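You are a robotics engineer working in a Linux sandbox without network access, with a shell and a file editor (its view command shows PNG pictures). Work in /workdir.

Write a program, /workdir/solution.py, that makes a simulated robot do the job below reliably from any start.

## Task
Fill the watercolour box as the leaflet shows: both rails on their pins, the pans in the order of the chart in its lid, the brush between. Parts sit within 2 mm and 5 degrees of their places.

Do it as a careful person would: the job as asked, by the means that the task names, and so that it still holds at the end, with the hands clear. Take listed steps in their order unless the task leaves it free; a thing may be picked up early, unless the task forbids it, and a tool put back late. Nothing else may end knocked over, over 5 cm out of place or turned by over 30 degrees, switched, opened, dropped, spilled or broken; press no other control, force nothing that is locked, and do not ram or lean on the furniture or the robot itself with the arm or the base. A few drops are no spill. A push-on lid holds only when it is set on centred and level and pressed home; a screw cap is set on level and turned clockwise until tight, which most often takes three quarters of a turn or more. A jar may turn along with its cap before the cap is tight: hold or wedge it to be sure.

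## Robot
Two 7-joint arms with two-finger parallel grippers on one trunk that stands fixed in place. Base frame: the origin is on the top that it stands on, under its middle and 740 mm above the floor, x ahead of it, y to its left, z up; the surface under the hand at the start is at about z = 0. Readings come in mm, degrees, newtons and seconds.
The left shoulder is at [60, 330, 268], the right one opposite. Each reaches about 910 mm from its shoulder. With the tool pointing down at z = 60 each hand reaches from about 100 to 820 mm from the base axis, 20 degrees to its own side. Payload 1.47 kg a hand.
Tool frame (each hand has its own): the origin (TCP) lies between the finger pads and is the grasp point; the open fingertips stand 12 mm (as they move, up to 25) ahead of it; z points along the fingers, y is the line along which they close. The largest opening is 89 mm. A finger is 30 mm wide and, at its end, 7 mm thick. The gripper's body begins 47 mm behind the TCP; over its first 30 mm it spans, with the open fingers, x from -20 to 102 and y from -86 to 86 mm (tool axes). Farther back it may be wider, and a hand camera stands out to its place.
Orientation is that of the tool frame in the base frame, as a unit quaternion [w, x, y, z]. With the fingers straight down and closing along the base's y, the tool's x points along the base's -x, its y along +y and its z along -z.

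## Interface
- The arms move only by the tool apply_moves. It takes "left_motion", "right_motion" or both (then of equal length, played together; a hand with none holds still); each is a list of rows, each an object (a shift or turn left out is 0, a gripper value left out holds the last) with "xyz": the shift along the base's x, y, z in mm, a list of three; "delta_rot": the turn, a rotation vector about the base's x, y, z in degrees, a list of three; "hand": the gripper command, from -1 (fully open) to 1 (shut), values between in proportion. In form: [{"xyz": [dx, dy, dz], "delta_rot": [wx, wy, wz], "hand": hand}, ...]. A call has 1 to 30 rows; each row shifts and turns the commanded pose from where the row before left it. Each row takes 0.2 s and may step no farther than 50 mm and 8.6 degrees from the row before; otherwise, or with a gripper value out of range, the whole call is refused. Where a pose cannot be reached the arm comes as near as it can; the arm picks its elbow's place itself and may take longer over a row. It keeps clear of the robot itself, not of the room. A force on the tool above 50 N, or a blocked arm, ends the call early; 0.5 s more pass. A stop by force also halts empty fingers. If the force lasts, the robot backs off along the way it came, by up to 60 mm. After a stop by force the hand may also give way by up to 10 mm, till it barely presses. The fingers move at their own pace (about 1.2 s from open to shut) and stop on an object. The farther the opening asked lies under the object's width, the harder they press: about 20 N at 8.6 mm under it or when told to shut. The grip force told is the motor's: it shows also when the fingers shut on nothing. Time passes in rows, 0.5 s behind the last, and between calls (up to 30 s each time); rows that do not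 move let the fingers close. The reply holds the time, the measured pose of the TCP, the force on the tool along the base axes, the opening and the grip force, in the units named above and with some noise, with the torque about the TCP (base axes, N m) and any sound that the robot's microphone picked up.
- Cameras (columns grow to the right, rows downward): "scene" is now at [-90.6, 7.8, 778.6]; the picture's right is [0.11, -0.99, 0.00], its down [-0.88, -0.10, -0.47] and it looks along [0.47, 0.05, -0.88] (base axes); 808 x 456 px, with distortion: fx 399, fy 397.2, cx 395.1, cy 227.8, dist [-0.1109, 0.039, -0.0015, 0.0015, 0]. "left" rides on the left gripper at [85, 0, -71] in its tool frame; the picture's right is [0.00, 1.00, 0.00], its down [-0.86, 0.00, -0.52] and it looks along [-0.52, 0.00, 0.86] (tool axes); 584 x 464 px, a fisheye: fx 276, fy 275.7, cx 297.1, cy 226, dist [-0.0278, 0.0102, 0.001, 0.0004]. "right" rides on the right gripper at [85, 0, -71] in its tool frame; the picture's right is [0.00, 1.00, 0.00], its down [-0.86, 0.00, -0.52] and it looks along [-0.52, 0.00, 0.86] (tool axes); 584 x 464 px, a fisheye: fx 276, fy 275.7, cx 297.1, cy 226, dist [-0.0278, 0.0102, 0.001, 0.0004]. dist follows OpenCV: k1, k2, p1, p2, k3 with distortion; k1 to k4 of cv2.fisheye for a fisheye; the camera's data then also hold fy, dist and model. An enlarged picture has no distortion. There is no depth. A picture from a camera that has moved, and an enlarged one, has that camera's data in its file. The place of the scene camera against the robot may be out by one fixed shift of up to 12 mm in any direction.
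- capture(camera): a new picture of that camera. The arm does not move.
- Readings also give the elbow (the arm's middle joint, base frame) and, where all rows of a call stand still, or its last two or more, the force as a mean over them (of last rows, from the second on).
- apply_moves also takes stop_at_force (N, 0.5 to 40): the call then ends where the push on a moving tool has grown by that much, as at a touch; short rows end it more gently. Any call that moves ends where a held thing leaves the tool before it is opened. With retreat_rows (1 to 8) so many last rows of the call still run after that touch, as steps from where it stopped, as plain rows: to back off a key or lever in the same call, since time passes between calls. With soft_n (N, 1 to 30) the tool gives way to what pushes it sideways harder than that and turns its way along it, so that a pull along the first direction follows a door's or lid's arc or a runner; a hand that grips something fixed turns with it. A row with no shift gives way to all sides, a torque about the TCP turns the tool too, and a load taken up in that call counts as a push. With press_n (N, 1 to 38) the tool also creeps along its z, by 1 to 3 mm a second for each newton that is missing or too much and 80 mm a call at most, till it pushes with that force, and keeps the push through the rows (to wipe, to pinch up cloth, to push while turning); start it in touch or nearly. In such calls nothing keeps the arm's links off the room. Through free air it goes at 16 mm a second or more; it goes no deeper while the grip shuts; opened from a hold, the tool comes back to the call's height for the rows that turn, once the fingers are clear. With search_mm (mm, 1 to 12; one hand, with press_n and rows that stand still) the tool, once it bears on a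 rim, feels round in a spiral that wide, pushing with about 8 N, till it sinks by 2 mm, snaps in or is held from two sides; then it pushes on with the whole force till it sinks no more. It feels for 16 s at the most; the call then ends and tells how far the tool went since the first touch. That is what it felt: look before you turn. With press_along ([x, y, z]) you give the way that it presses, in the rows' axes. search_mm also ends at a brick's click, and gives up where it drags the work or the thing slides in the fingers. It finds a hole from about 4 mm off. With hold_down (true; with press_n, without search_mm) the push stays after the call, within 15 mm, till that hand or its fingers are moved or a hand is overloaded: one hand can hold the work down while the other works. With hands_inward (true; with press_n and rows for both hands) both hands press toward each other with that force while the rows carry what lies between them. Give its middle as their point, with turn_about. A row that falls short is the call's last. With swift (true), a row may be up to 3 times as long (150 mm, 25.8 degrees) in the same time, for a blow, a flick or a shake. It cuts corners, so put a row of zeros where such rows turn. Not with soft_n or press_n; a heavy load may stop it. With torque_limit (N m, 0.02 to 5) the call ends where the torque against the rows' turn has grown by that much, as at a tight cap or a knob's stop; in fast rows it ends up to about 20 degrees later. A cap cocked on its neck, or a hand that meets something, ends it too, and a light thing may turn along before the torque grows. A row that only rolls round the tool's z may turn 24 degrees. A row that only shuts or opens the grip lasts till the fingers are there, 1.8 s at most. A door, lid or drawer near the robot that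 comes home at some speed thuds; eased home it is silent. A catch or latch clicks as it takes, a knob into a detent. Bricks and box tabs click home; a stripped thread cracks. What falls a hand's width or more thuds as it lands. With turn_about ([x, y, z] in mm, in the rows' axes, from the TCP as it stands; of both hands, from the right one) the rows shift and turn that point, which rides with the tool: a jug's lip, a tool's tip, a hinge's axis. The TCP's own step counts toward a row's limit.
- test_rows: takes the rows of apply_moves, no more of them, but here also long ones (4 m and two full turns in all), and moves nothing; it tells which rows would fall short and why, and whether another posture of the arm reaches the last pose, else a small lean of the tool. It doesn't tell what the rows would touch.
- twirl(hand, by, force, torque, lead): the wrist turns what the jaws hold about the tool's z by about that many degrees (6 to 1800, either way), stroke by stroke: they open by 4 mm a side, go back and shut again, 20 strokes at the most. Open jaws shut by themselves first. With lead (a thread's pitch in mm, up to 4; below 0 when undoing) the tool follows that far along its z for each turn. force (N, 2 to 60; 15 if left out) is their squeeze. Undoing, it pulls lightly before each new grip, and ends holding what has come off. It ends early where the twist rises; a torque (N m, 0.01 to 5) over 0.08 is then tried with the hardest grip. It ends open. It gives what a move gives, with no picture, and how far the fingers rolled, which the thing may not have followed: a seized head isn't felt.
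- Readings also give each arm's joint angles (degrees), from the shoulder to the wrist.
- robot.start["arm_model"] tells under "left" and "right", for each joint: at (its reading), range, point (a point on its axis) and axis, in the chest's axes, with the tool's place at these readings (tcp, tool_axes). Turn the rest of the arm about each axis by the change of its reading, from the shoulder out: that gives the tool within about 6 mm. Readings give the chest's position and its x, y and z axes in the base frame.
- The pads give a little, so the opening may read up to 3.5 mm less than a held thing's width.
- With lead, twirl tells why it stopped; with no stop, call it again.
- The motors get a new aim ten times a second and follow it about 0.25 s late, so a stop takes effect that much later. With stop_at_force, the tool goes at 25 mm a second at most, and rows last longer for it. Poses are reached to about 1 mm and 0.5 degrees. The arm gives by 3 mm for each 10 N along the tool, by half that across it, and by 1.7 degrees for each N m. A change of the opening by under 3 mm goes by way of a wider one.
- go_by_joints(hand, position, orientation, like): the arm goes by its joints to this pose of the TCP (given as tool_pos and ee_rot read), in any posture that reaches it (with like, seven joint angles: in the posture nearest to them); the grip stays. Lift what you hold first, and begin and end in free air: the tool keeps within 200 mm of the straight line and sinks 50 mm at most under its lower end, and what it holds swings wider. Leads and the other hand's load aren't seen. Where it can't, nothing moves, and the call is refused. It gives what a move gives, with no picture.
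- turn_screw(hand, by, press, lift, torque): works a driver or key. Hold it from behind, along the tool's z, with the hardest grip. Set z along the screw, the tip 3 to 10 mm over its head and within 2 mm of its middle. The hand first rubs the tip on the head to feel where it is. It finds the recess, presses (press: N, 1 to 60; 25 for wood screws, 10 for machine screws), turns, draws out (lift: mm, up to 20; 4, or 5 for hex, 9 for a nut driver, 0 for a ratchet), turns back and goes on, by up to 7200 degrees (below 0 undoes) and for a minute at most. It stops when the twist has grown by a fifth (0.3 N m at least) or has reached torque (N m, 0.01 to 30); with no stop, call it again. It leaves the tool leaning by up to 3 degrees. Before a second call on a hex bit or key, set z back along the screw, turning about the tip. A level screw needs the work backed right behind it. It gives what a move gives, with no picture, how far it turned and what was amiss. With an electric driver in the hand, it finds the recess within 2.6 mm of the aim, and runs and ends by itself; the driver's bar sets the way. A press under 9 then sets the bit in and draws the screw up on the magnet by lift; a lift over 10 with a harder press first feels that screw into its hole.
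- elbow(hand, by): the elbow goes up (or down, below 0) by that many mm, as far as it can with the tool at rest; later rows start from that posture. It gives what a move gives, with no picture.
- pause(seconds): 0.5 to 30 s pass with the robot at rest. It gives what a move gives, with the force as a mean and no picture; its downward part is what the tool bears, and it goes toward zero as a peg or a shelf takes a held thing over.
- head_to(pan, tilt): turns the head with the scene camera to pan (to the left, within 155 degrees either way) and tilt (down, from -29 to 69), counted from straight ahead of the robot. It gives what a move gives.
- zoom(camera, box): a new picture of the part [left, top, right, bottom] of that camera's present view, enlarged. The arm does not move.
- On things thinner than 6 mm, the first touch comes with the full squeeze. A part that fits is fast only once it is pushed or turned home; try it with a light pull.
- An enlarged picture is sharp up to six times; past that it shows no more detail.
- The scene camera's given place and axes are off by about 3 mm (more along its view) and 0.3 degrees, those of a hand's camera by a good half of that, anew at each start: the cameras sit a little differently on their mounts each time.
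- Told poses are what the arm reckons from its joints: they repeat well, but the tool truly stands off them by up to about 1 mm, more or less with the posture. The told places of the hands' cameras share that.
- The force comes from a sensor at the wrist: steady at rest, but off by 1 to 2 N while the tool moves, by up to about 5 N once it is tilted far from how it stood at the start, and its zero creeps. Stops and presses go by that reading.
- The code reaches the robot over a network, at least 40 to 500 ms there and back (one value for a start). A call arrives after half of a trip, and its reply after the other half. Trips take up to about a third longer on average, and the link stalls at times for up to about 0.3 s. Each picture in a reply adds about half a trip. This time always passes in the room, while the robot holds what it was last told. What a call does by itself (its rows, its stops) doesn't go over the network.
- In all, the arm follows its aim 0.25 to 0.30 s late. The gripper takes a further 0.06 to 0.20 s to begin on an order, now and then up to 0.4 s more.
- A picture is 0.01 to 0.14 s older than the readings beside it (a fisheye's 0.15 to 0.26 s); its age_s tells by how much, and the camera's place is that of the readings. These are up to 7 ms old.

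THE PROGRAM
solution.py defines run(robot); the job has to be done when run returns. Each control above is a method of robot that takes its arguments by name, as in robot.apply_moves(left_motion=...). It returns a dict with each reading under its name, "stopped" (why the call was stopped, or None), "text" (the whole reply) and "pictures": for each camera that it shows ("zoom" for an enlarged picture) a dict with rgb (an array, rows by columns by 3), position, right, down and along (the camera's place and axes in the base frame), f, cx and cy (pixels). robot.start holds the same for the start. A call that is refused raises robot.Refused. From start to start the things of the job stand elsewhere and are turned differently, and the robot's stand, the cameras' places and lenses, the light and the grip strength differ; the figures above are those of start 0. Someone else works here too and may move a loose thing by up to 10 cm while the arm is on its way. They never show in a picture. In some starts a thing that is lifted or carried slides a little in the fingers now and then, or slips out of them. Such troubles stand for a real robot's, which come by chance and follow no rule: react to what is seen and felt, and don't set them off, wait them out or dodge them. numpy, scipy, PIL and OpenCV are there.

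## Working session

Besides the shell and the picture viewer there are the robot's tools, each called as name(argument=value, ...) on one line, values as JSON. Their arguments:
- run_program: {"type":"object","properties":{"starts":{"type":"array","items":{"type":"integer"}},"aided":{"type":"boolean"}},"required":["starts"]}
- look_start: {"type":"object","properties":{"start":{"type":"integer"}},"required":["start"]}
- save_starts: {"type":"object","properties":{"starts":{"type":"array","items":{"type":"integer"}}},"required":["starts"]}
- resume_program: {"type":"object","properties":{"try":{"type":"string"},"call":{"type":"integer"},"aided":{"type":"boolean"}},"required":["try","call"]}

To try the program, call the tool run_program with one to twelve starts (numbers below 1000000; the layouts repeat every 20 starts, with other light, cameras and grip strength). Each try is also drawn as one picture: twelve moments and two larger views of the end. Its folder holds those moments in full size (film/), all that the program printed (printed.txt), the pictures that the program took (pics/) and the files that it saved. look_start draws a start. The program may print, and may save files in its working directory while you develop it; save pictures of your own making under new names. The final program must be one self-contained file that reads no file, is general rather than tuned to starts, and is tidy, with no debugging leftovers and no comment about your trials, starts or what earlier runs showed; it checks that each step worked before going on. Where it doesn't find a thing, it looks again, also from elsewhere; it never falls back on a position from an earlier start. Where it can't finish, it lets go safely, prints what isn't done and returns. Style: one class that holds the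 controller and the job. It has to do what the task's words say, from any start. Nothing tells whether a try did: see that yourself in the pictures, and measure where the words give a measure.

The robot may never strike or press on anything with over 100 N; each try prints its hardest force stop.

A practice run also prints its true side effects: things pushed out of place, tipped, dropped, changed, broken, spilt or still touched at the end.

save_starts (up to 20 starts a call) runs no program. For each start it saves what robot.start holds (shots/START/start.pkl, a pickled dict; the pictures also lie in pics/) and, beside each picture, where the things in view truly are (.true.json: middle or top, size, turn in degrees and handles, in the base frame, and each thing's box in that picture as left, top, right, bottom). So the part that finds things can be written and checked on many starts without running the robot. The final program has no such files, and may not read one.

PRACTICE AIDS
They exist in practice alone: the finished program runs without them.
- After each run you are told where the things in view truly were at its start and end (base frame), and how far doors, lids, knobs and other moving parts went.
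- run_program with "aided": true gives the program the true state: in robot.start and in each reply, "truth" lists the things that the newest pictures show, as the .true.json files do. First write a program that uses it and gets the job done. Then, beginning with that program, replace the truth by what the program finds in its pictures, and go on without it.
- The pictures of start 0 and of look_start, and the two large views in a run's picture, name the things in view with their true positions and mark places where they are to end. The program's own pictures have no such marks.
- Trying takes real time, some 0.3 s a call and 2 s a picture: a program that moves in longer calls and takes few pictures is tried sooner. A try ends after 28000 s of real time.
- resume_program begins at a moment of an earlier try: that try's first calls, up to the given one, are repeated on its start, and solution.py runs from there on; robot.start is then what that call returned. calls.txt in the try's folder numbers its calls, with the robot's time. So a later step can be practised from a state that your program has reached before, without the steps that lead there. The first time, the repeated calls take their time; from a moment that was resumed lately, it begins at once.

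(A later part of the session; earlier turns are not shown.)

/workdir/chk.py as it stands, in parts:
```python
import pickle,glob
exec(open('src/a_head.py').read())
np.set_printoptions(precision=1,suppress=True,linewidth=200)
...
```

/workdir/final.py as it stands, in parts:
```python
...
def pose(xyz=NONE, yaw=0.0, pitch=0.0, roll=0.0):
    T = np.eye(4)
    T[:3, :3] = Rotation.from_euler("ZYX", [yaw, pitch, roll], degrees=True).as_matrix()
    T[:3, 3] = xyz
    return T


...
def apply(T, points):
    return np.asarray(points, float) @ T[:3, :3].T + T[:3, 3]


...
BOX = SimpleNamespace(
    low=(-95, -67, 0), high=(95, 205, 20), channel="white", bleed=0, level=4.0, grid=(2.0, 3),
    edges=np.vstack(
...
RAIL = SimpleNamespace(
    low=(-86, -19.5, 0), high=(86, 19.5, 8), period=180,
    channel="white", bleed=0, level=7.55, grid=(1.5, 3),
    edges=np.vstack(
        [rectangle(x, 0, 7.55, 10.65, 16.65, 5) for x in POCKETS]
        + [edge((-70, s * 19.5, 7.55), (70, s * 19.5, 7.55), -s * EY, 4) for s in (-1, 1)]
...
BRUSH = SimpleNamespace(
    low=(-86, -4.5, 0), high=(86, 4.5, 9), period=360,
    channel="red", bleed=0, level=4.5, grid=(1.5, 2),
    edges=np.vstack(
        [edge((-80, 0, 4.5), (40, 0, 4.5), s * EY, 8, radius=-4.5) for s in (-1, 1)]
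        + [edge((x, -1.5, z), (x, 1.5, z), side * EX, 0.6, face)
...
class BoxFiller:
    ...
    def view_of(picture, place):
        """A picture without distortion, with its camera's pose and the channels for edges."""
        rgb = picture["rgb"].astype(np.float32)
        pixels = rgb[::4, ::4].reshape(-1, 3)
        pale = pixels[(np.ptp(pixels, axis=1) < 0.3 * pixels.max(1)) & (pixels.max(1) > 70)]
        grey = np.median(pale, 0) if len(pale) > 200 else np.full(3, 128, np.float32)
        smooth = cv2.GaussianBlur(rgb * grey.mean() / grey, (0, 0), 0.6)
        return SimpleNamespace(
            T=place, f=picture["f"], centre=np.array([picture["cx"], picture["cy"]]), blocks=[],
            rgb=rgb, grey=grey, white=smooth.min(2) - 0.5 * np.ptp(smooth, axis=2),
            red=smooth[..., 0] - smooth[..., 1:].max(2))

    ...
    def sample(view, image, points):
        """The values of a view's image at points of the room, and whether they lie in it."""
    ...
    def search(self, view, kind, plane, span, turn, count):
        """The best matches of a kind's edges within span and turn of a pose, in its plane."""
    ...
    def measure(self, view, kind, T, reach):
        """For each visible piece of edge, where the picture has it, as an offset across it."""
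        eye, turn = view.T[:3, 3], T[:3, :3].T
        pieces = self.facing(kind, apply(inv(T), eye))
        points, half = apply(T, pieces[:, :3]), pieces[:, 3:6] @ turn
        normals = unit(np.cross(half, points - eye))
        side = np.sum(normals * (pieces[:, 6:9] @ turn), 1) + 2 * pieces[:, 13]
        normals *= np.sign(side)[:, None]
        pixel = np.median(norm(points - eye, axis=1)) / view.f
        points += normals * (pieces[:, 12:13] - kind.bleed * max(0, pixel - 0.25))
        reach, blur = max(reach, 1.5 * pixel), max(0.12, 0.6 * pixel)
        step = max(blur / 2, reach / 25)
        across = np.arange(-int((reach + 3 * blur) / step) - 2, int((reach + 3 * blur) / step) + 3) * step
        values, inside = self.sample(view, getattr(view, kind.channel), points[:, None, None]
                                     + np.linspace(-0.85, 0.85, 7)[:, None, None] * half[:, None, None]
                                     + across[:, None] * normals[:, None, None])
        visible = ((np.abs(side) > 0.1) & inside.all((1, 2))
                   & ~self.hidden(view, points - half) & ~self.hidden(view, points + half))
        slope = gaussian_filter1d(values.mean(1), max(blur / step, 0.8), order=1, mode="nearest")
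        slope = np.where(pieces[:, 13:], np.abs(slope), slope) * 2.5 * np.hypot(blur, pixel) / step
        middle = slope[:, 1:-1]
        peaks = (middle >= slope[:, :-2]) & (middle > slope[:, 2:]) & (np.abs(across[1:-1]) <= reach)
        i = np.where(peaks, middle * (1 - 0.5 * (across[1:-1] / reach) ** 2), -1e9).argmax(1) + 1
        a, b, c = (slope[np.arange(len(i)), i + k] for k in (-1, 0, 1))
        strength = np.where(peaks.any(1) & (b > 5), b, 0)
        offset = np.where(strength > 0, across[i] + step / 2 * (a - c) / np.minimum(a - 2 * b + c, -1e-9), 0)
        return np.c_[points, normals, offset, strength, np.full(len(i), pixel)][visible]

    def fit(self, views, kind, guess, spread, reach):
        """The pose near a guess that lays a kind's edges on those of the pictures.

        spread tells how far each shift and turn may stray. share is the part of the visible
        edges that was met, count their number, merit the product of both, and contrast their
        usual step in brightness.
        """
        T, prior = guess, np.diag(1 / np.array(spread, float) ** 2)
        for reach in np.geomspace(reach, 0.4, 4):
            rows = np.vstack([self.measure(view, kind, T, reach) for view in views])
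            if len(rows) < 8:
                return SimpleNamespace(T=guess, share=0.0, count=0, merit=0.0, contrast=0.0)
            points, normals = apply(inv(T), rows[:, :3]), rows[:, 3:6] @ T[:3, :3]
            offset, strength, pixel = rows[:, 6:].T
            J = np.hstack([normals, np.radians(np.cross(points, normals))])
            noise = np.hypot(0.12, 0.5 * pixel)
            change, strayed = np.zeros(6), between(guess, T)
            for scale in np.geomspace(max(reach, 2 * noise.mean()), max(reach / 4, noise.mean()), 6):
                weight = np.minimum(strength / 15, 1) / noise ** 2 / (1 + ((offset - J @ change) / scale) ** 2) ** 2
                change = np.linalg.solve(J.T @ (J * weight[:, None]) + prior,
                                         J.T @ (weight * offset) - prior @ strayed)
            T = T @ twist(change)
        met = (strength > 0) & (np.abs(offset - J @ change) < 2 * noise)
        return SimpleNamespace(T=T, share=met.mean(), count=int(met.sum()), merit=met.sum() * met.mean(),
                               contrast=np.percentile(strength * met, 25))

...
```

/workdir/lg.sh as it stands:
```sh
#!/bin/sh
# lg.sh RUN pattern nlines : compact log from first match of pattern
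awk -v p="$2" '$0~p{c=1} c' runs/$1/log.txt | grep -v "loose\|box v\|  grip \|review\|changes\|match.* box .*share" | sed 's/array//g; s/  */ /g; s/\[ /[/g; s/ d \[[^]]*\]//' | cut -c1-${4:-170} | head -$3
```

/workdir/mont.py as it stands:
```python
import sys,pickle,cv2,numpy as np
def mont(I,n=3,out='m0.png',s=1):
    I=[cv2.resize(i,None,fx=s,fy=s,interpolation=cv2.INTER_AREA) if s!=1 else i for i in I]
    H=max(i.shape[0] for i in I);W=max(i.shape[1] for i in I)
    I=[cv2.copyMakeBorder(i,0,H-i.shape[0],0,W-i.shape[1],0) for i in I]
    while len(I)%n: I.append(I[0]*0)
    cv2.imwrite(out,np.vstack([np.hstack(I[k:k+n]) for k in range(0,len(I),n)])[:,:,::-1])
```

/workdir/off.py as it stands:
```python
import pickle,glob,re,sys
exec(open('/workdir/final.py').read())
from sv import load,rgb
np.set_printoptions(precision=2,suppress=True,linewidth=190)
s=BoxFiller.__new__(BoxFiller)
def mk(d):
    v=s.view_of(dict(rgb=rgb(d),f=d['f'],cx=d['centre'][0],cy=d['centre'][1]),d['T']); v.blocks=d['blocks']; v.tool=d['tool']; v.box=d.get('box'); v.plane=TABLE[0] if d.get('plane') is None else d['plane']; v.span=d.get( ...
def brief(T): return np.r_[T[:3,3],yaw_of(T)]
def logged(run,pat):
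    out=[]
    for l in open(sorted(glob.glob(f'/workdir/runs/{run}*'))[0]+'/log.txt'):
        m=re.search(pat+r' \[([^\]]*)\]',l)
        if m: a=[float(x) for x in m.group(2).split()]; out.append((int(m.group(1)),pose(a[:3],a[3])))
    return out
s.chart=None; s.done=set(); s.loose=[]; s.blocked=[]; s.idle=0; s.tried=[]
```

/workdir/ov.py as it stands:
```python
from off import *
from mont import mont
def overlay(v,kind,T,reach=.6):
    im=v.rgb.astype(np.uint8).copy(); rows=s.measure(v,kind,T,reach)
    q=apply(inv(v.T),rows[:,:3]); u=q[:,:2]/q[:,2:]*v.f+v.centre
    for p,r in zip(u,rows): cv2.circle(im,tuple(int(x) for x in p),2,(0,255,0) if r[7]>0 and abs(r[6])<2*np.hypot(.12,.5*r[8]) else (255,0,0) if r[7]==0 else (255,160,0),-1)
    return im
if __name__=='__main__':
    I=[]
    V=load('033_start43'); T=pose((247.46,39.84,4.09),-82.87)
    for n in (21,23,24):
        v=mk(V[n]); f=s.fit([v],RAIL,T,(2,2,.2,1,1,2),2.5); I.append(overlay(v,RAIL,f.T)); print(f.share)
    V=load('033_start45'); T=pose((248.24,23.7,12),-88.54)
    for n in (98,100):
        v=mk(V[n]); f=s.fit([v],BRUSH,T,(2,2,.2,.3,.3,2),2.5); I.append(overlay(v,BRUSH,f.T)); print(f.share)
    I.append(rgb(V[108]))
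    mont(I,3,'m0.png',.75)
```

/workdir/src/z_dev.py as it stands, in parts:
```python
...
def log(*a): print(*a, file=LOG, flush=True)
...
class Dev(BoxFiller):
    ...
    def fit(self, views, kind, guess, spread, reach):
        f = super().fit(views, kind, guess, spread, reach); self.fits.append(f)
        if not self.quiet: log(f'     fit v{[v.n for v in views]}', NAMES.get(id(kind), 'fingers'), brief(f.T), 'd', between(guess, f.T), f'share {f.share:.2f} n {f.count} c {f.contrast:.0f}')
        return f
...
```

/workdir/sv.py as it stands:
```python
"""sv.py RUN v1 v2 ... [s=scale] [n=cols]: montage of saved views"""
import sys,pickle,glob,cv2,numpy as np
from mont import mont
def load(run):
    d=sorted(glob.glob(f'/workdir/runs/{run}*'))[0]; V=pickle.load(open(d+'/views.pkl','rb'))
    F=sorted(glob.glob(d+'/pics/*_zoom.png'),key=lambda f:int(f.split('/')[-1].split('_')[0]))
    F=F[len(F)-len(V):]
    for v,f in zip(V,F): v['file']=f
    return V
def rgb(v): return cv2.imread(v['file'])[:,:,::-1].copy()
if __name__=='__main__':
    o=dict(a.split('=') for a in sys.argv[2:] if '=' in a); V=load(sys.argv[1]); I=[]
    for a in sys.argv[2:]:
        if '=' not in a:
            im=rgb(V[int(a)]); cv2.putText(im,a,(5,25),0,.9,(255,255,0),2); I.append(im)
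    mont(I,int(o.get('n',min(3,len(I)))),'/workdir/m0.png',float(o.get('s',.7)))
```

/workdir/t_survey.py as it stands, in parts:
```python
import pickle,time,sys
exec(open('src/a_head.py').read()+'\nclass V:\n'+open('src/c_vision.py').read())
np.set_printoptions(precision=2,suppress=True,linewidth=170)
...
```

```bash
cd /workdir; sed -n 1,14p runs/033_start42/log.txt | cut -c1-220; ./lg.sh 033_start43 "== done 0 last ready call 2" 60 200; python3 ov.py
```

```text
== done 0 last ready call 2 t 3
   box v0 True [261.81  27.41   6.49 -86.75] share 0.99 n 169 shift [0. 0.]
    grip 40.0 -> 40.0
     fit v[1] fingers [262.64  25.06  81.2  -86.8 ] d [-2.09  0.92 -1.2  -0.   -0.    0.11] share 0.90 n 38 c 74
     match v2 box [266.77  32.88  -1.35 -87.07] d [-5.18  5.26 -1.35 -0.05 -0.09 -0.31] share 1.00 n 123
     fit v[2] box [266.76  32.87  -1.37 -87.06] d [ 0.01 -0.01 -1.37 -0.03 -0.07  0.01] share 1.00 n 123 c 137
== done 0 last ready call 12 t 37
   box v3 True [266.77  32.88   6.48 -86.75] share 0.99 n 169 shift [4.96 5.47]
    grip 40.0 -> 39.6
     fit v[4] fingers [266.41  33.29  83.16 -86.41] d [ 0.77  0.16 -2.96  0.01 -0.   -0.09] share 0.88 n 37 c 58
     match v5 box [272.3   22.41  -0.52 -80.16] d [10.77  4.92 -0.52  0.06  0.08  6.59] share 0.60 n 73
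     fit v[5] box [272.36  22.41  -0.56 -80.18] d [ 0.    0.05 -0.56  0.04  0.03 -0.02] share 0.60 n 73 c 0
  TROUBLE 21 the box does not show clearly
== done 0 last trouble call 21 t 58
== done 0 last ready call 2 t 2
 fit v[1] fingers [271.72 42.84 80.63 -83.15] share 0.86 n 36 c 115
 fit v[2] box [276.56 44.01 0.26 -83.25] share 1.00 n 121 c 158
== done 0 last ready call 12 t 27
 fit v[4] fingers [276.46 44.54 83.06 -83.09] share 0.86 n 36 c 98
 fit v[5] box [275.59 44. -1.33 -83.09] share 1.00 n 129 c 153
== done 0 last ready call 21 t 43
 plan rail 1 right final cost 37 w 39+13 4s u0 [456.01 -143.93 0. -108.06] tilt 0.0 grip [438. 25. 28. 47. -0. 0.] goal [308. 48. 4. -83.] 0.0 [452. 57. 32. 40. -0. 0.]
 match v7 rail [454.41 -142.63 0.19 -108.13] share 0.68 n 136
 match v8 rail FAILED [454.41 -142.63 0.19 -108.13] [(0.17, 33), (0.21, 43)]
 TROUBLE 32 a thing is no longer where it was seen
== done 0 last trouble call 32 t 79
 examine [436.67 -167.85 0. 71.98] views [10, 11, 12] -> (([436.48, -167.44, 0.07, 71.83]), 0.2) [(0.86, 499), (0.86, 499), (0.86, 499)]
 plan rail 1 right final cost 32 w 39+13 5s u0 [436.48 -167.44 0.07 -108.17] tilt 0.2 grip [409. 23. 28. 48. 0. 0.] goal [308. 48. 4. -83.] 0.0 [452. 57. 32. 40. -0. 0.]
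 match v13 rail [435.1 -166.61 0.28 -108.16] share 0.81 n 162
 match v14 rail [435.16 -166.78 0.33 -108.13] share 0.76 n 151
 descend c61 left -0.13 [0.45 1.02 0.13 -0.19 -0.06 0.01] F [0.1 0.2 0.1 0.1 0.1 0.2]
 fit v[15] rail [306.99 47.96 31.22 -82.73] share 0.87 n 167 c 43
 descend c73 left 2.63 [-0.32 0.17 -2.63 0.08 0.09 -0.22] F [0.1 0.3 0.5 0.3 0.2 0.4]
 fit v[16] rail [305.93 48.8 3.96 -82.87] share 0.85 n 170 c 38
 sits True
== done 1 last placed call 76 t 172
 plan rail 2 left final cost 40 w 39+13 3s u0 [434.55 264.12 0. -89.87] tilt 0.0 grip [380. -10. 28. -80. -0. 0.] goal [244. 41. 4. -83.] 0.0 [343. -58. 32. -25. -0. 0.]
 match v18 rail [435.79 263.02 0.75 -90.06] share 0.62 n 124
 match v19 rail [435.7 263.08 0.52 -90.06] share 0.81 n 162
 descend c94 left -0.32 [-0.02 -0.2 0.32 -0. -0.16 -0.39] F [0.1 0.1 0.1 0.1 0.1 0.2]
 fit v[20] rail [244.56 40.58 32.68 -82.89] share 0.80 n 130 c 20
 descend c106 left 3.22 [0. -0.06 -3.22 0.09 -0.08 -0.12] F [0.1 0.1 0.1 0.1 0.1 0.2]
 fit v[21] rail [247.46 39.84 4.09 -82.87] share 0.52 n 103 c 0
 sits False
 TROUBLE 109 rail 2 does not sit in its place
== done 1 last trouble call 109 t 234
 examine [249.68 39.77 0. -82.66] views [23, 24, 25] -> (([247.71, 40.11, 3.28, -82.91]), 1.2) [(0.69, 386), (0.69, 386), (0.65, 368)]
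== done 2 last placed call 127 t 290
 plan pan 1 right final cost 26 w 32+10 3s u0 [320.19 269. 0. -95.9 ] tilt 0.0 grip [653. 67. 31. 18. -0. 0.] goal [300. 106. 7. -83.] 0.0 [497. 61. 38. 36. -0. 0.]
 match v28 pan [320.62 270.38 -0.44 -95.72] share 1.00 n 32
 match v29 pan [320.6 270.26 -0.46 -95.66] share 1.00 n 32
 descend c141 left -0.14 [-0.25 0.12 0.14 0.08 -0.08 0.25] F [0.2 0.3 0.2 0.3 0.2 0.3]
 fit v[31] rail [306.28 48.58 4.12 -82.93] share 0.98 n 52 c 33
 fit v[31] pan [301.16 90.56 32.17 -82.78] share 1.00 n 22 c 102
 fit v[31] pan [301.16 90.51 32.23 -82.78] share 1.00 n 22 c 103
 descend c156 left 0.65 [-0.34 -0.41 -0.65 -0. 0. -0.23] F [0.2 0.2 0.2 0.1 0.3 0.2 0.1]
 fit v[32] pan [298.89 106.97 7.09 -82.93] share 1.00 n 32 c 193
 sits True
== done 3 last placed call 159 t 357
 plan pan 2 right final cost 24 w 32+10 3s u0 [362.76 -95.6 0. 88.44] tilt 0.0 grip [396. 40. 31. -131. -0. 0.] goal [300. 83. 7. -83.] 0.0 [463. 58. 38. 39. -0. 0.]
 match v34 pan [363.79 -97.45 -0.37 88.49] share 1.00 n 32
 match v35 pan [363.61 -97.57 -0.19 88.51] share 1.00 n 32
 descend c177 left -0.21 [-0.47 0.13 0.21 -0. -0.16 0.13] F [0.2 0.2 0.3 0.2 0.3 0.4]
 fit v[37] rail [306.07 48.8 4.17 -82.94] share 0.91 n 42 c 20
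 fit v[37] pan [303.89 66.92 31. -82.81] share 1.00 n 32 c 137
 fit v[37] pan [303.83 67.34 31.66 -82.82] share 1.00 n 22 c 181
 descend c192 left 1.07 [-0.16 0. -1.07 0.14 0.1 -0.16] F [0.4 0.3 0.2 0.3 0.4 0.4 1.1]
 fit v[38] pan [301.58 83.3 7.22 -82.87] share 1.00 n 32 c 183
 sits True
== done 4 last placed call 195 t 422
 plan pan 3 right final cost 19 w 32+10 3s u0 [367.07 -202.65 0. -85.18] tilt 0.0 grip [331. 22. 31. 73. -0. 0.] goal [305. 61. 7. -83.] 0.0 [457. 58. 38. 40. -0. -0.]
 match v40 pan [365.76 -203.67 -0.57 -85.41] share 1.00 n 32
 match v41 pan [365.37 -203.64 0.13 -85.37] share 1.00 n 32
 descend c213 left -0.02 [0.14 -0.16 0.02 0.01 -0.16 -0.15] F [0.2 0.2 0.3 0.2 0.2 0.2]
0.52
0.755
0.5705128205128205
0.6
0.7111111111111111
```

View /workdir/m0.png

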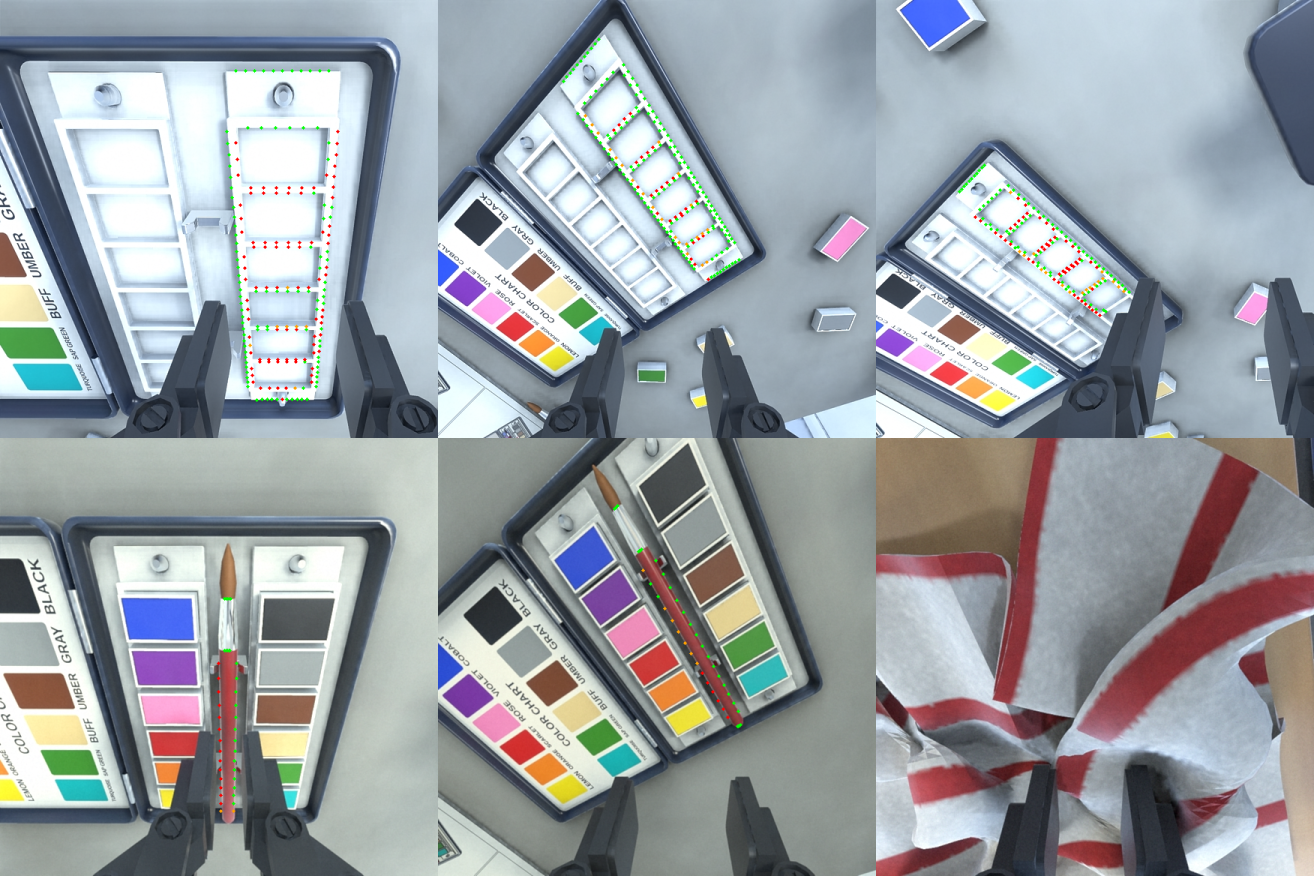

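```bash
cd /workdir; cat > pr.py <<'E'
from off import *
from ov import overlay
from mont import mont
V=load('033_start45'); T=pose((248.24,23.7,12),-88.54)
v=mk(V[98]); f=s.fit([v],BRUSH,T,(2,2,.2,.3,.3,2),2.5); print(brief(f.T))
ys=np.arange(-7,7.1,.5)
for x in (-60,-20,10,30):
    P=apply(f.T,np.c_[0*ys+x,ys,0*ys+4.5])
    print(x,s.sample(v,v.red,P)[0].round().astype(int))
P=apply(f.T,np.c_[0*ys+10,ys,0*ys+4.5]); print(s.sample(v,v.rgb,P)[0].round().astype(int).T)
a=rgb(V[98])[200:560,200:420]
V=load('033_start43'); T=pose((247.46,39.84,4.09),-82.87); v=mk(V[21]); f=s.fit([v],RAIL,T,(2,2,.2,1,1,2),2.5); print(brief(f.T))
xs=np.arange(-5,5.1,.4)
for x0 in (0,23.4,46.8):
    P=apply(f.T,np.c_[xs+x0,0*xs,0*xs+7.55]); print(x0,s.sample(v,v.white,P)[0].round().astype(int)); print(s.sample(v,v.rgb,P)[0].round().astype(int).T)
print(v.grey)
b=rgb(V[21])[130:490,280:500]
mont([cv2.resize(x,None,fx=2.5,fy=2.5,interpolation=cv2.INTER_CUBIC) for x in (a,b)],2,'m0.png',1)
E
python3 pr.py
```

```text
[248.24  23.7   12.03 -88.54]
-60 [-4 -4  0  8 21 36 52 66 76 83 86 86 85 83 81 78 72 65 57 46 33 20  8  0 -4 -5 -5 -4 -3]
-20 [-4 -4 -2  6 21 41 60 71 77 80 80 79 79 78 75 70 64 58 52 45 35 25 14  3 -3 -5 -5 -3 -1]
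10 [ -1  -1   0   4  20  45  70  86  94  99 104 109 115 116 112 104  92  83  74  65  53  39  22   7  -1  -2  -2  -3  -3]
30 [  3   2   2   6  21  46  73  92 102 107 112 118 122 123 119 111 102  93  83  72  56  37  20   7   0   0   1   1   0]
[[ 97 102 106 111 140 175 168 168 174 177 179 179 181 180 177 168 156 148 143 135 130 135 153 118  91  94  97  98  97]
 [101 107 110 111 124 131  97  81  81  79  76  71  67  66  67  67  65  67  70  72  78  98 135 113  94 100 103 104 103]
 [100 106 109 110 125 134 101  84  84  82  80  75  70  68  68  69  68  70  72  73  79  99 135 114  94  98 102 103 103]]
[247.46  39.84   4.11 -82.87]
0 [225 223 219 215 211 206 200 196 195 201 215 226 228 226 225 225 230 213 204 200 198 199 199 196 198 202]
[[211 209 206 202 199 195 190 186 184 186 201 237 238 240 243 247 225 196 195 192 190 191 192 187 188 192]
 [232 229 227 223 220 216 211 208 206 207 220 255 255 254 255 255 242 218 219 216 213 215 215 210 210 213]
 [251 248 246 242 239 236 232 228 226 225 232 255 255 254 255 255 254 237 241 239 236 238 239 233 232 235]]
23.4 [218 219 219 218 218 219 220 221 222 222 221 220 219 219 219 219 222 228 231 221 220 228 232 228 226 223]
[[253 254 255 254 254 254 253 251 249 246 247 253 253 254 255 254 252 228 216 207 207 214 231 236 241 248]
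 [253 254 254 254 254 254 255 255 255 255 254 255 254 254 255 255 255 244 240 232 232 236 251 254 255 255]
 [254 255 255 254 254 254 255 255 255 255 253 255 254 254 255 255 255 251 254 251 252 250 255 254 255 255]]
46.8 [220 221 222 223 224 226 227 229 230 229 224 221 219 219 219 219 221 226 231 233 229 230 228 224 220 219]
[[251 249 249 247 244 241 240 235 232 232 238 252 254 254 255 255 252 236 229 225 211 221 239 245 251 255]
 [254 254 255 255 255 255 255 253 252 250 250 255 255 255 255 255 255 252 252 248 232 240 253 254 255 255]
 [254 254 255 255 255 255 255 254 254 254 252 255 255 255 255 255 255 252 255 255 247 250 255 255 254 255]]
[193. 210. 224.]
```

View /workdir/m0.png

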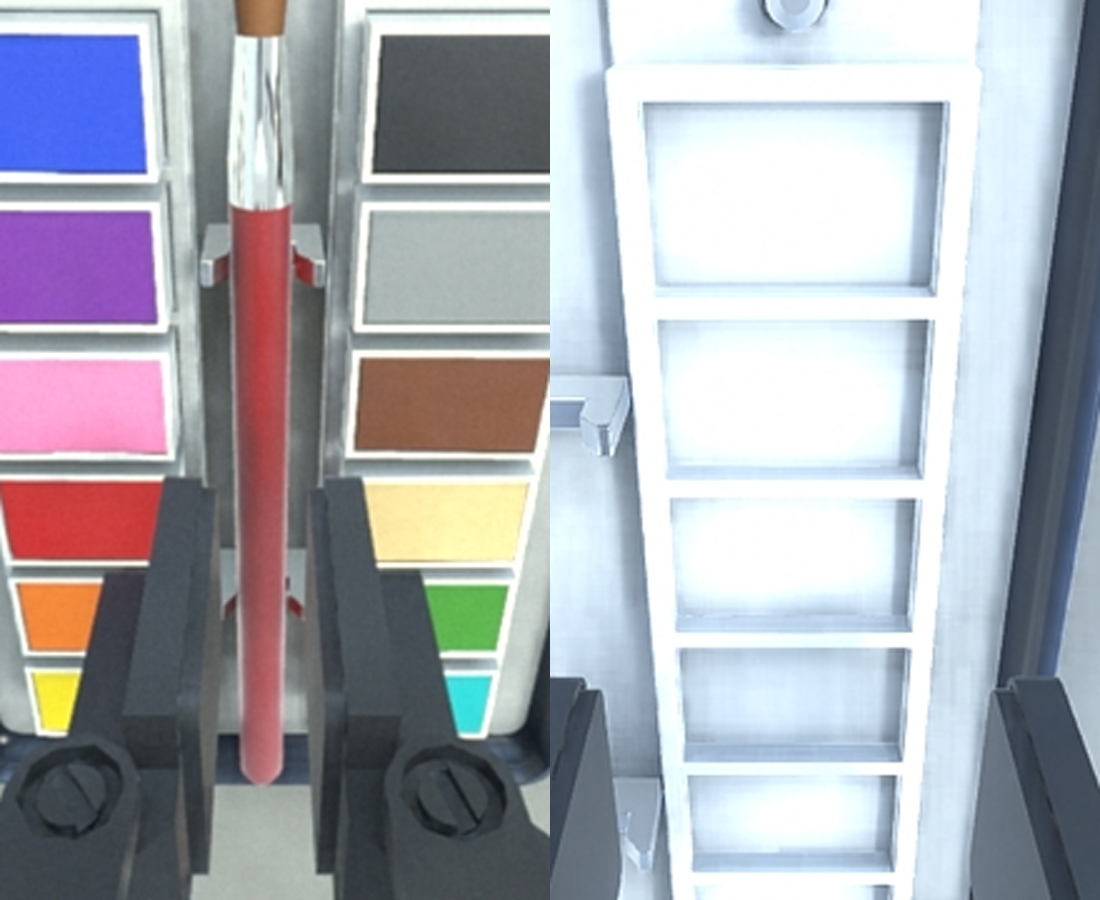

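```bash
cd /workdir; cp final.py final_old.py; python3 - <<'E'
import re
p='src/c_vision.py'; t=open(p).read()
t=t.replace('''        """A picture without distortion, with its camera's pose and the channels for edges."""
''','''        """A picture without distortion, with its camera's pose and the channels for edges.

        The colour cast is taken out; an overexposed colour counts as bright as the brightest.
        """
''')
t=t.replace('''        smooth = cv2.GaussianBlur(rgb * grey.mean() / grey, (0, 0), 0.6)
''','''        neutral = rgb * grey.mean() / grey
        neutral += np.clip((rgb - 240) / 12, 0, 1) * (neutral.max(2, keepdims=True) - neutral)
        smooth = cv2.GaussianBlur(neutral, (0, 0), 0.6)
''')
t=t.replace("max(reach, 1.5 * pixel), max(0.12, 0.6 * pixel)","max(reach, 1.5 * pixel), max(kind.blur, 0.6 * pixel)")
t=t.replace("np.geomspace(reach, 0.4, 4)","np.geomspace(reach, 3.3 * kind.blur, 4)")
t=t.replace("noise = np.hypot(0.12, 0.5 * pixel)","noise = np.hypot(kind.blur, 0.5 * pixel)")
open(p,'w').write(t)
p='src/a_head.py'; t=open(p).read()
t=t.replace('channel="white", bleed','channel="white", blur=0.12, bleed').replace('channel="red", bleed','channel="red", blur=0.35, bleed')
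t=t.replace("radius=-4.5","radius=-4.3")
open(p,'w').write(t)
p='src/e_find.py'; t=open(p).read()
t=t.replace('channel="white", bleed','channel="white", blur=0.12, bleed')
open(p,'w').write(t)
E
./mk.sh
cat > rg.py <<'E'
"""rg.py kind : refit logged close fits with old and new code"""
import sys,glob,re,pickle,numpy as np
from multiprocessing import Pool
from sv import load,rgb
np.set_printoptions(precision=2,suppress=True,linewidth=190)
def mod(f):
    g={}; exec(open(f).read(),g); g['s']=g['BoxFiller'].__new__(g['BoxFiller']); return g
M=[mod('final_old.py'),mod('final.py')]
def mk(g,d,im):
    v=g['s'].view_of(dict(rgb=im,f=d['f'],cx=d['centre'][0],cy=d['centre'][1]),d['T']); v.blocks=d['blocks']; return v
def one(a):
    run,kind=a; out=[]
    try: V=load(run)
    except Exception: return out
    L=open(f'runs/{run}/log.txt').read().split('\n')
    for i,l in enumerate(L):
        m=re.search(r'(fit v\[(\d+)\]|match v(\d+)) '+kind+r' \[([^\]]*)\]',l)
        if not m: continue
        n=int(m.group(2) or m.group(3)); a=[float(x) for x in m.group(4).split()]
        tag='match' if m.group(3) else 'sits' if 'sits' in L[i+1] else 'held' if a[2]>20 else 'other'
        im=rgb(V[n]); r=[]
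        for g in M:
            T=g['pose'](a[:3],a[3]); f=g['s'].fit([mk(g,V[n],im)],g[kind.upper()],T,(2,2,.2 if tag=='sits' else 1,.3,.3,3),2.5); r.append(f)
        out.append((run,n,tag,r[0].share,r[1].share,M[0]['between'](r[0].T,r[1].T)))
    return out
if __name__=='__main__':
    runs=[d.split('/')[-1] for p in sys.argv[2:] for d in sorted(glob.glob(f'runs/{p}*'))]
    with Pool(2) as p: R=sum(p.map(one,[(r,sys.argv[1]) for r in runs]),[])
    for tag in ('match','held','sits','other'):
        S=[r for r in R if r[2]==tag]
        if not S: continue
        print(tag,len(S),'old',np.percentile([r[3] for r in S],(0,5,25,50)),'new',np.percentile([r[4] for r in S],(0,5,25,50)),'dmax',np.abs([r[5] for r in S]).max(0),'dmean',np.mean([r[5] for r in S],0))
        for r in sorted(S,key=lambda r:r[4])[:3]: print('    ',r[:2],round(r[3],2),round(r[4],2),r[5])
E
for k in brush rail pan box; do echo == $k; python3 rg.py $k 033 029; done
```

```text
1159 ../final.py
== brush
match 46 old [0.53 0.6  0.62 0.72] new [0.8  0.81 0.82 0.91] dmax [1.64 0.32 0.61 0.01 0.16 0.45] dmean [ 0.18 -0.05 -0.07 -0.    0.02 -0.06]
     ('029_start11', 210) 0.6 0.8 [ 0.04 -0.11  0.    0.    0.    0.36]
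     ('029_start11', 211) 0.6 0.8 [ 0.02 -0.14  0.    0.    0.    0.44]
     ('029_start11', 217) 0.52 0.8 [ 0.09  0.11  0.02 -0.   -0.   -0.28]
held 12 old [0.73 0.75 0.8  0.88] new [0.82 0.83 0.89 0.91] dmax [0.04 0.31 0.72 0.01 0.16 0.28] dmean [-0.   -0.02 -0.11  0.   -0.02  0.  ]
     ('033_start42', 103) 0.9 0.82 [-0.04 -0.11 -0.09 -0.    0.   -0.06]
     ('029_start19', 182) 0.73 0.84 [-0.01  0.01 -0.22  0.   -0.02  0.04]
     ('033_start45', 97) 0.89 0.88 [ 0.    0.02 -0.01 -0.    0.    0.01]
sits 12 old [0.6  0.67 0.81 0.84] new [0.85 0.86 0.93 0.98] dmax [0.15 0.4  0.2  0.   0.5  0.31] dmean [-0.03 -0.08 -0.04 -0.    0.08 -0.01]
     ('033_start42', 104) 0.75 0.85 [ 0.01 -0.11 -0.01  0.    0.01 -0.14]
     ('033_start54', 101) 0.72 0.88 [ 0.   -0.24 -0.02  0.    0.02 -0.05]
     ('033_start43', 119) 0.9 0.92 [ 0.01 -0.09 -0.01  0.    0.01 -0.1 ]
== rail
match 116 old [0.44 0.55 0.73 0.83] new [0.42 0.59 0.83 0.9 ] dmax [0.38 0.1  1.25 0.35 0.66 0.17] dmean [ 0.04 -0.   -0.02 -0.    0.03 -0.  ]
     ('033_start53', 14) 0.45 0.42 [ 0.36 -0.09 -0.48 -0.07 -0.64  0.17]
     ('029_start13', 62) 0.44 0.46 [-0.05  0.1  -0.73  0.    0.15  0.02]
     ('033_start53', 13) 0.48 0.48 [-0.01  0.    0.03 -0.   -0.    0.  ]
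held 45 old [0.42 0.55 0.79 0.83] new [0.4  0.62 0.84 0.89] dmax [0.38 0.18 0.84 0.14 0.25 0.15] dmean [ 0.03  0.01 -0.01  0.01 -0.02  0.01]
     ('029_start13', 51) 0.42 0.4 [ 0.38 -0.18 -0.84  0.02 -0.03  0.02]
     ('029_start2', 39) 0.44 0.47 [ 0.01  0.01 -0.02 -0.   -0.02  0.01]
     ('029_start2', 57) 0.51 0.59 [-0.01 -0.01  0.09 -0.04 -0.15 -0.  ]
sits 34 old [0.52 0.64 0.81 0.91] new [0.82 0.84 0.9  0.93] dmax [0.15 0.1  0.37 0.07 0.19 0.18] dmean [ 0.02 -0.01 -0.    0.    0.02 -0.01]
     ('033_start41', 15) 0.6 0.82 [-0.01 -0.   -0.37  0.03  0.19 -0.04]
     ('033_start43', 21) 0.52 0.84 [ 0.03 -0.07 -0.28 -0.06  0.09 -0.  ]
     ('033_start45', 15) 0.72 0.84 [ 0.02 -0.   -0.12  0.01  0.07 -0.02]
other 214 old [0.08 0.17 0.48 0.56] new [0.08 0.18 0.51 0.58] dmax [2.37 3.17 3.04 0.15 0.89 1.35] dmean [ 0.   -0.05  0.02  0.    0.01 -0.03]
     ('029_start13', 71) 0.08 0.08 [ 0.85  0.66 -0.5  -0.02  0.03  0.98]
     ('029_start2', 207) 0.12 0.15 [-0.15 -0.08  0.17 -0.01  0.01 -0.07]
     ('029_start2', 76) 0.15 0.16 [ 0.5   0.13 -0.59  0.02 -0.01  0.35]
== pan
match 470 old [1. 1. 1. 1.] new [1. 1. 1. 1.] dmax [0.44 0.81 0.66 0.05 0.2  0.2 ] dmean [-0.05 -0.    0.13  0.   -0.02 -0.  ]
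     ('033_start41', 17) 1.0 1.0 [-0.23 -0.01  0.41 -0.01 -0.08  0.02]
     ('033_start41', 18) 1.0 1.0 [-0.13 -0.    0.21  0.   -0.04  0.  ]
     ('033_start41', 23) 1.0 1.0 [-0.2  -0.01  0.48 -0.01 -0.07  0.03]
held 354 old [0.69 1.   1.   1.  ] new [0.69 1.   1.   1.  ] dmax [0.02 0.   0.02 0.01 0.03 0.04] dmean [-0.  0.  0.  0. -0. -0.]
     ('033_start41', 89) 0.69 0.69 [-0.  0.  0. -0.  0. -0.]
     ('033_start41', 89) 0.69 0.69 [ 0.  0. -0.  0.  0. -0.]
     ('033_start50', 47) 0.69 0.69 [-0.    0.   -0.01  0.    0.01 -0.01]
sits 173 old [1. 1. 1. 1.] new [1. 1. 1. 1.] dmax [0.05 0.01 0.11 0.02 0.13 0.03] dmean [-0.   -0.    0.02  0.   -0.01 -0.  ]
     ('033_start41', 21) 1.0 1.0 [-0.04 -0.    0.11  0.01 -0.09  0.  ]
     ('033_start41', 27) 1.0 1.0 [-0.01 -0.01  0.02 -0.   -0.01 -0.01]
     ('033_start41', 33) 1.0 1.0 [-0. -0.  0.  0. -0. -0.]
== box
match 423 old [0.6  0.92 0.97 1.  ] new [0.6  0.91 0.97 1.  ] dmax [0.02 0.09 0.18 0.14 0.16 0.06] dmean [ 0.   -0.01 -0.    0.01 -0.01 -0.01]
     ('033_start42', 5) 0.6 0.6 [ 0.  0. -0.  0. -0. -0.]
     ('029_start13', 55) 0.83 0.83 [ 0.   -0.01  0.    0.01 -0.01 -0.01]
     ('029_start0', 43) 0.84 0.83 [ 0.01 -0.04 -0.02  0.02 -0.01 -0.03]
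other 37 old [0.6  0.94 0.99 1.  ] new [0.6  0.94 0.99 1.  ] dmax [0.01 0.04 0.01 0.03 0.01 0.03] dmean [ 0. -0.  0.  0. -0. -0.]
     ('033_start42', 5) 0.6 0.6 [ 0.    0.01 -0.01  0.   -0.   -0.  ]
     ('029_start0', 5) 0.93 0.93 [ 0.  0. -0.  0. -0. -0.]
     ('029_start0', 2) 0.94 0.94 [ 0.   -0.01  0.    0.01 -0.01 -0.01]
```

```bash
cd /workdir; sed -n 14,24p runs/033_start42/log.txt | cut -c1-220; cat > rg2.py <<'E'
from rg import *
def one2(a):
    run,kind=a; out=[]
    V=load(run); L=open(f'runs/{run}/log.txt').read().split('\n')
    for i,l in enumerate(L):
        m=re.search(r'match v(\d+) '+kind+r' \[([^\]]*)\]',l)
        if not m: continue
        n=int(m.group(1)); a=[float(x) for x in m.group(2).split()]; im=rgb(V[n]); r=[]
        for g in M:
            T=g['pose'](a[:3],a[3]); f=g['s'].fit([mk(g,V[n],im)],g[kind.upper()],T,(3,3,1,.2,.2,3),2.5); r.append(f)
        out.append((run,n,r[0].T[2,3],r[1].T[2,3],M[0]['between'](r[0].T,r[1].T)))
    return out
runs=[d.split('/')[-1] for d in sorted(glob.glob('runs/033*'))]
with Pool(2) as p: R=p.map(one2,[(r,'pan') for r in runs])
for S in R:
    Z=np.array([r[2:4] for r in S]); w=max(S,key=lambda r:np.abs(r[4][:2]).max()); print(S[0][0],'z mean',Z.mean(0),'sd',Z.std(0),w[1:])
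E
python3 rg2.py
```

```text
== done 0 last trouble call 21 t 58
   box v6 True [215.61   0.53   6.68 -80.24] share 0.93 n 159 shift [10.49 -5.  ]
    grip 40.0 -> 39.6
     fit v[7] fingers [215.5    0.5   80.43 -80.13] d [-0.   -0.    0.07  0.01 -0.   -0.13] share 0.95 n 40 c 91
     match v8 box [209.48  12.54   2.35 -80.19] d [-12.88  -4.     2.35   0.06  -0.02   0.04] share 0.98 n 125
     fit v[8] box [209.49  12.54   2.39 -80.2 ] d [-0.    0.01  2.39  0.04 -0.01 -0.  ] share 0.98 n 125 c 143
== done 0 last ready call 29 t 75
   box v9 True [209.48  12.54   6.7  -80.24] share 0.92 n 158 shift [4.36 7.01]
   loose rail 2 [(476, -163, -90), (430, 266, -87)]
   loose pan 12 
   loose brush 1 [(487, 282, -94)]
033_start41 z mean [-0.51 -0.34] sd [0.42 0.33] (83, np.float64(-1.0798131727258173), np.float64(-0.7154120107739212), array([ 0.01, -0.65,  0.36,  0.03, -0.  , -0.01]))
033_start42 z mean [-0.31 -0.22] sd [0.24 0.24] (62, np.float64(-0.6114017962036744), np.float64(-0.12660537176579073), array([-0.21,  0.  ,  0.48, -0.  , -0.05, -0.02]))
033_start43 z mean [-0.22 -0.03] sd [0.27 0.2 ] (101, np.float64(-0.12654586744272808), np.float64(0.1422456608451743), array([ 0.  , -0.31,  0.27, -0.01,  0.  , -0.  ]))
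033_start45 z mean [-0.45 -0.29] sd [0.24 0.22] (80, np.float64(-0.6745616917641908), np.float64(-0.5461829181930006), array([ 0.  , -0.22,  0.13,  0.02,  0.  , -0.  ]))
033_start46 z mean [-0.79 -0.55] sd [0.52 0.46] (80, np.float64(-0.47785989235901544), np.float64(-0.14588513611264048), array([-0.  , -0.56,  0.33,  0.03, -0.  ,  0.  ]))
033_start47 z mean [-0.31 -0.11] sd [0.3  0.23] (101, np.float64(-0.7224714249513624), np.float64(-0.21766618699825452), array([-0.25,  0.  ,  0.5 , -0.  , -0.06,  0.  ]))
033_start50 z mean [-0.27 -0.19] sd [0.28 0.28] (17, np.float64(-0.43329663562615295), np.float64(-0.2708186291395299), array([-0.09,  0.  ,  0.16, -0.  , -0.02,  0.  ]))
033_start51 z mean [-0.21 -0.1 ] sd [0.26 0.25] (77, np.float64(-0.380377195058532), np.float64(-0.21631295344377677), array([0.25, 0.  , 0.16, 0.  , 0.09, 0.03]))
033_start53 z mean [-0.13 -0.07] sd [0.35 0.29] (41, np.float64(-0.7852880395152778), np.float64(-0.5686649665825688), array([-0.  ,  0.26,  0.22, -0.01,  0.  ,  0.  ]))
033_start54 z mean [-0.18 -0.16] sd [0.19 0.18] (17, np.float64(-0.28482985552044987), np.float64(-0.16348157081105233), array([-0.  ,  0.2 ,  0.12, -0.01,  0.  ,  0.  ]))
```

```bash
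cd /workdir; grep -h "review" runs/033*/log.txt | awk '{print $3,$5,$8}' | sort -n | head -12; grep -h "match v[0-9]* rail.*share" runs/03[0-3]*/log.txt runs/029*/log.txt | sed 's/.*share //' | sort -n | head -12 | tr '\n' ';'; grep -n -B3 -A3 "review share 0.6" runs/033_start47/log.txt | cut -c1-150 | head -40
```

```text
0.62 1.88 0.34
0.62 1.89 0.36
0.62 2.03 0.35
0.62 2.10 0.36
0.62 2.19 0.39
1.00 0.26 0.37
1.00 0.28 0.37
1.00 0.33 0.36
1.00 0.41 0.36
1.00 0.42 0.42
1.00 0.42 0.46
1.00 0.53 0.38
0.55 n 110;0.56 n 112;0.61 n 122;0.62 n 124;0.62 n 124;0.63 n 126;0.64 n 128;0.66 n 131;0.66 n 131;0.66 n 131;0.67 n 133;0.67 n 133;218-   sits True
219-== done 11 last placed call 409 t 882
220-   box v70 True [274.05  70.41   7.9  -96.67] share 0.96 n 165 shift [7.06 4.49]
221:   review share 0.62 off 1.89 colour margin 0.36
222-   loose pan 4 
223-   loose brush 1 [(490, 288, -88)]
224-   changes v70 v64 [(248, 85)]
--
247-   sits True
248-== done 12 last placed call 460 t 1019
249-   box v81 True [274.15  70.33   7.85 -96.66] share 0.96 n 165 shift [7.13 4.42]
250:   review share 0.62 off 1.88 colour margin 0.34
251-   loose pan 3 [(248, 62, 83), (397, -195, -55), (127, 268, -55)]
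252-   loose brush 1 [(490, 288, -88)]
253-   changes v81 v75 [(245, 63)]
--
289-   sits True
290-== done 13 last placed call 545 t 1234
291-   box v95 True [271.88  70.42   7.74 -96.65] share 0.97 n 166 shift [4.85 4.52]
292:   review share 0.62 off 2.10 colour margin 0.36
293-   loose pan 2 [(395, -195, -55), (243, 39, 83)]
294-   loose brush 1 [(489, 288, -88)]
295-   changes v95 v89 [(237, 40)]
--
318-   sits True
319-== done 14 last placed call 596 t 1359
320-   box v106 True [271.8   70.59   7.77 -96.66] share 0.97 n 166 shift [4.73 4.69]
321:   review share 0.62 off 2.03 colour margin 0.35
322-   loose pan 1 [(240, 15, 83)]
323-   loose brush 1 [(489, 288, -88)]
324-   changes v106 v100 [(237, 16)]
```

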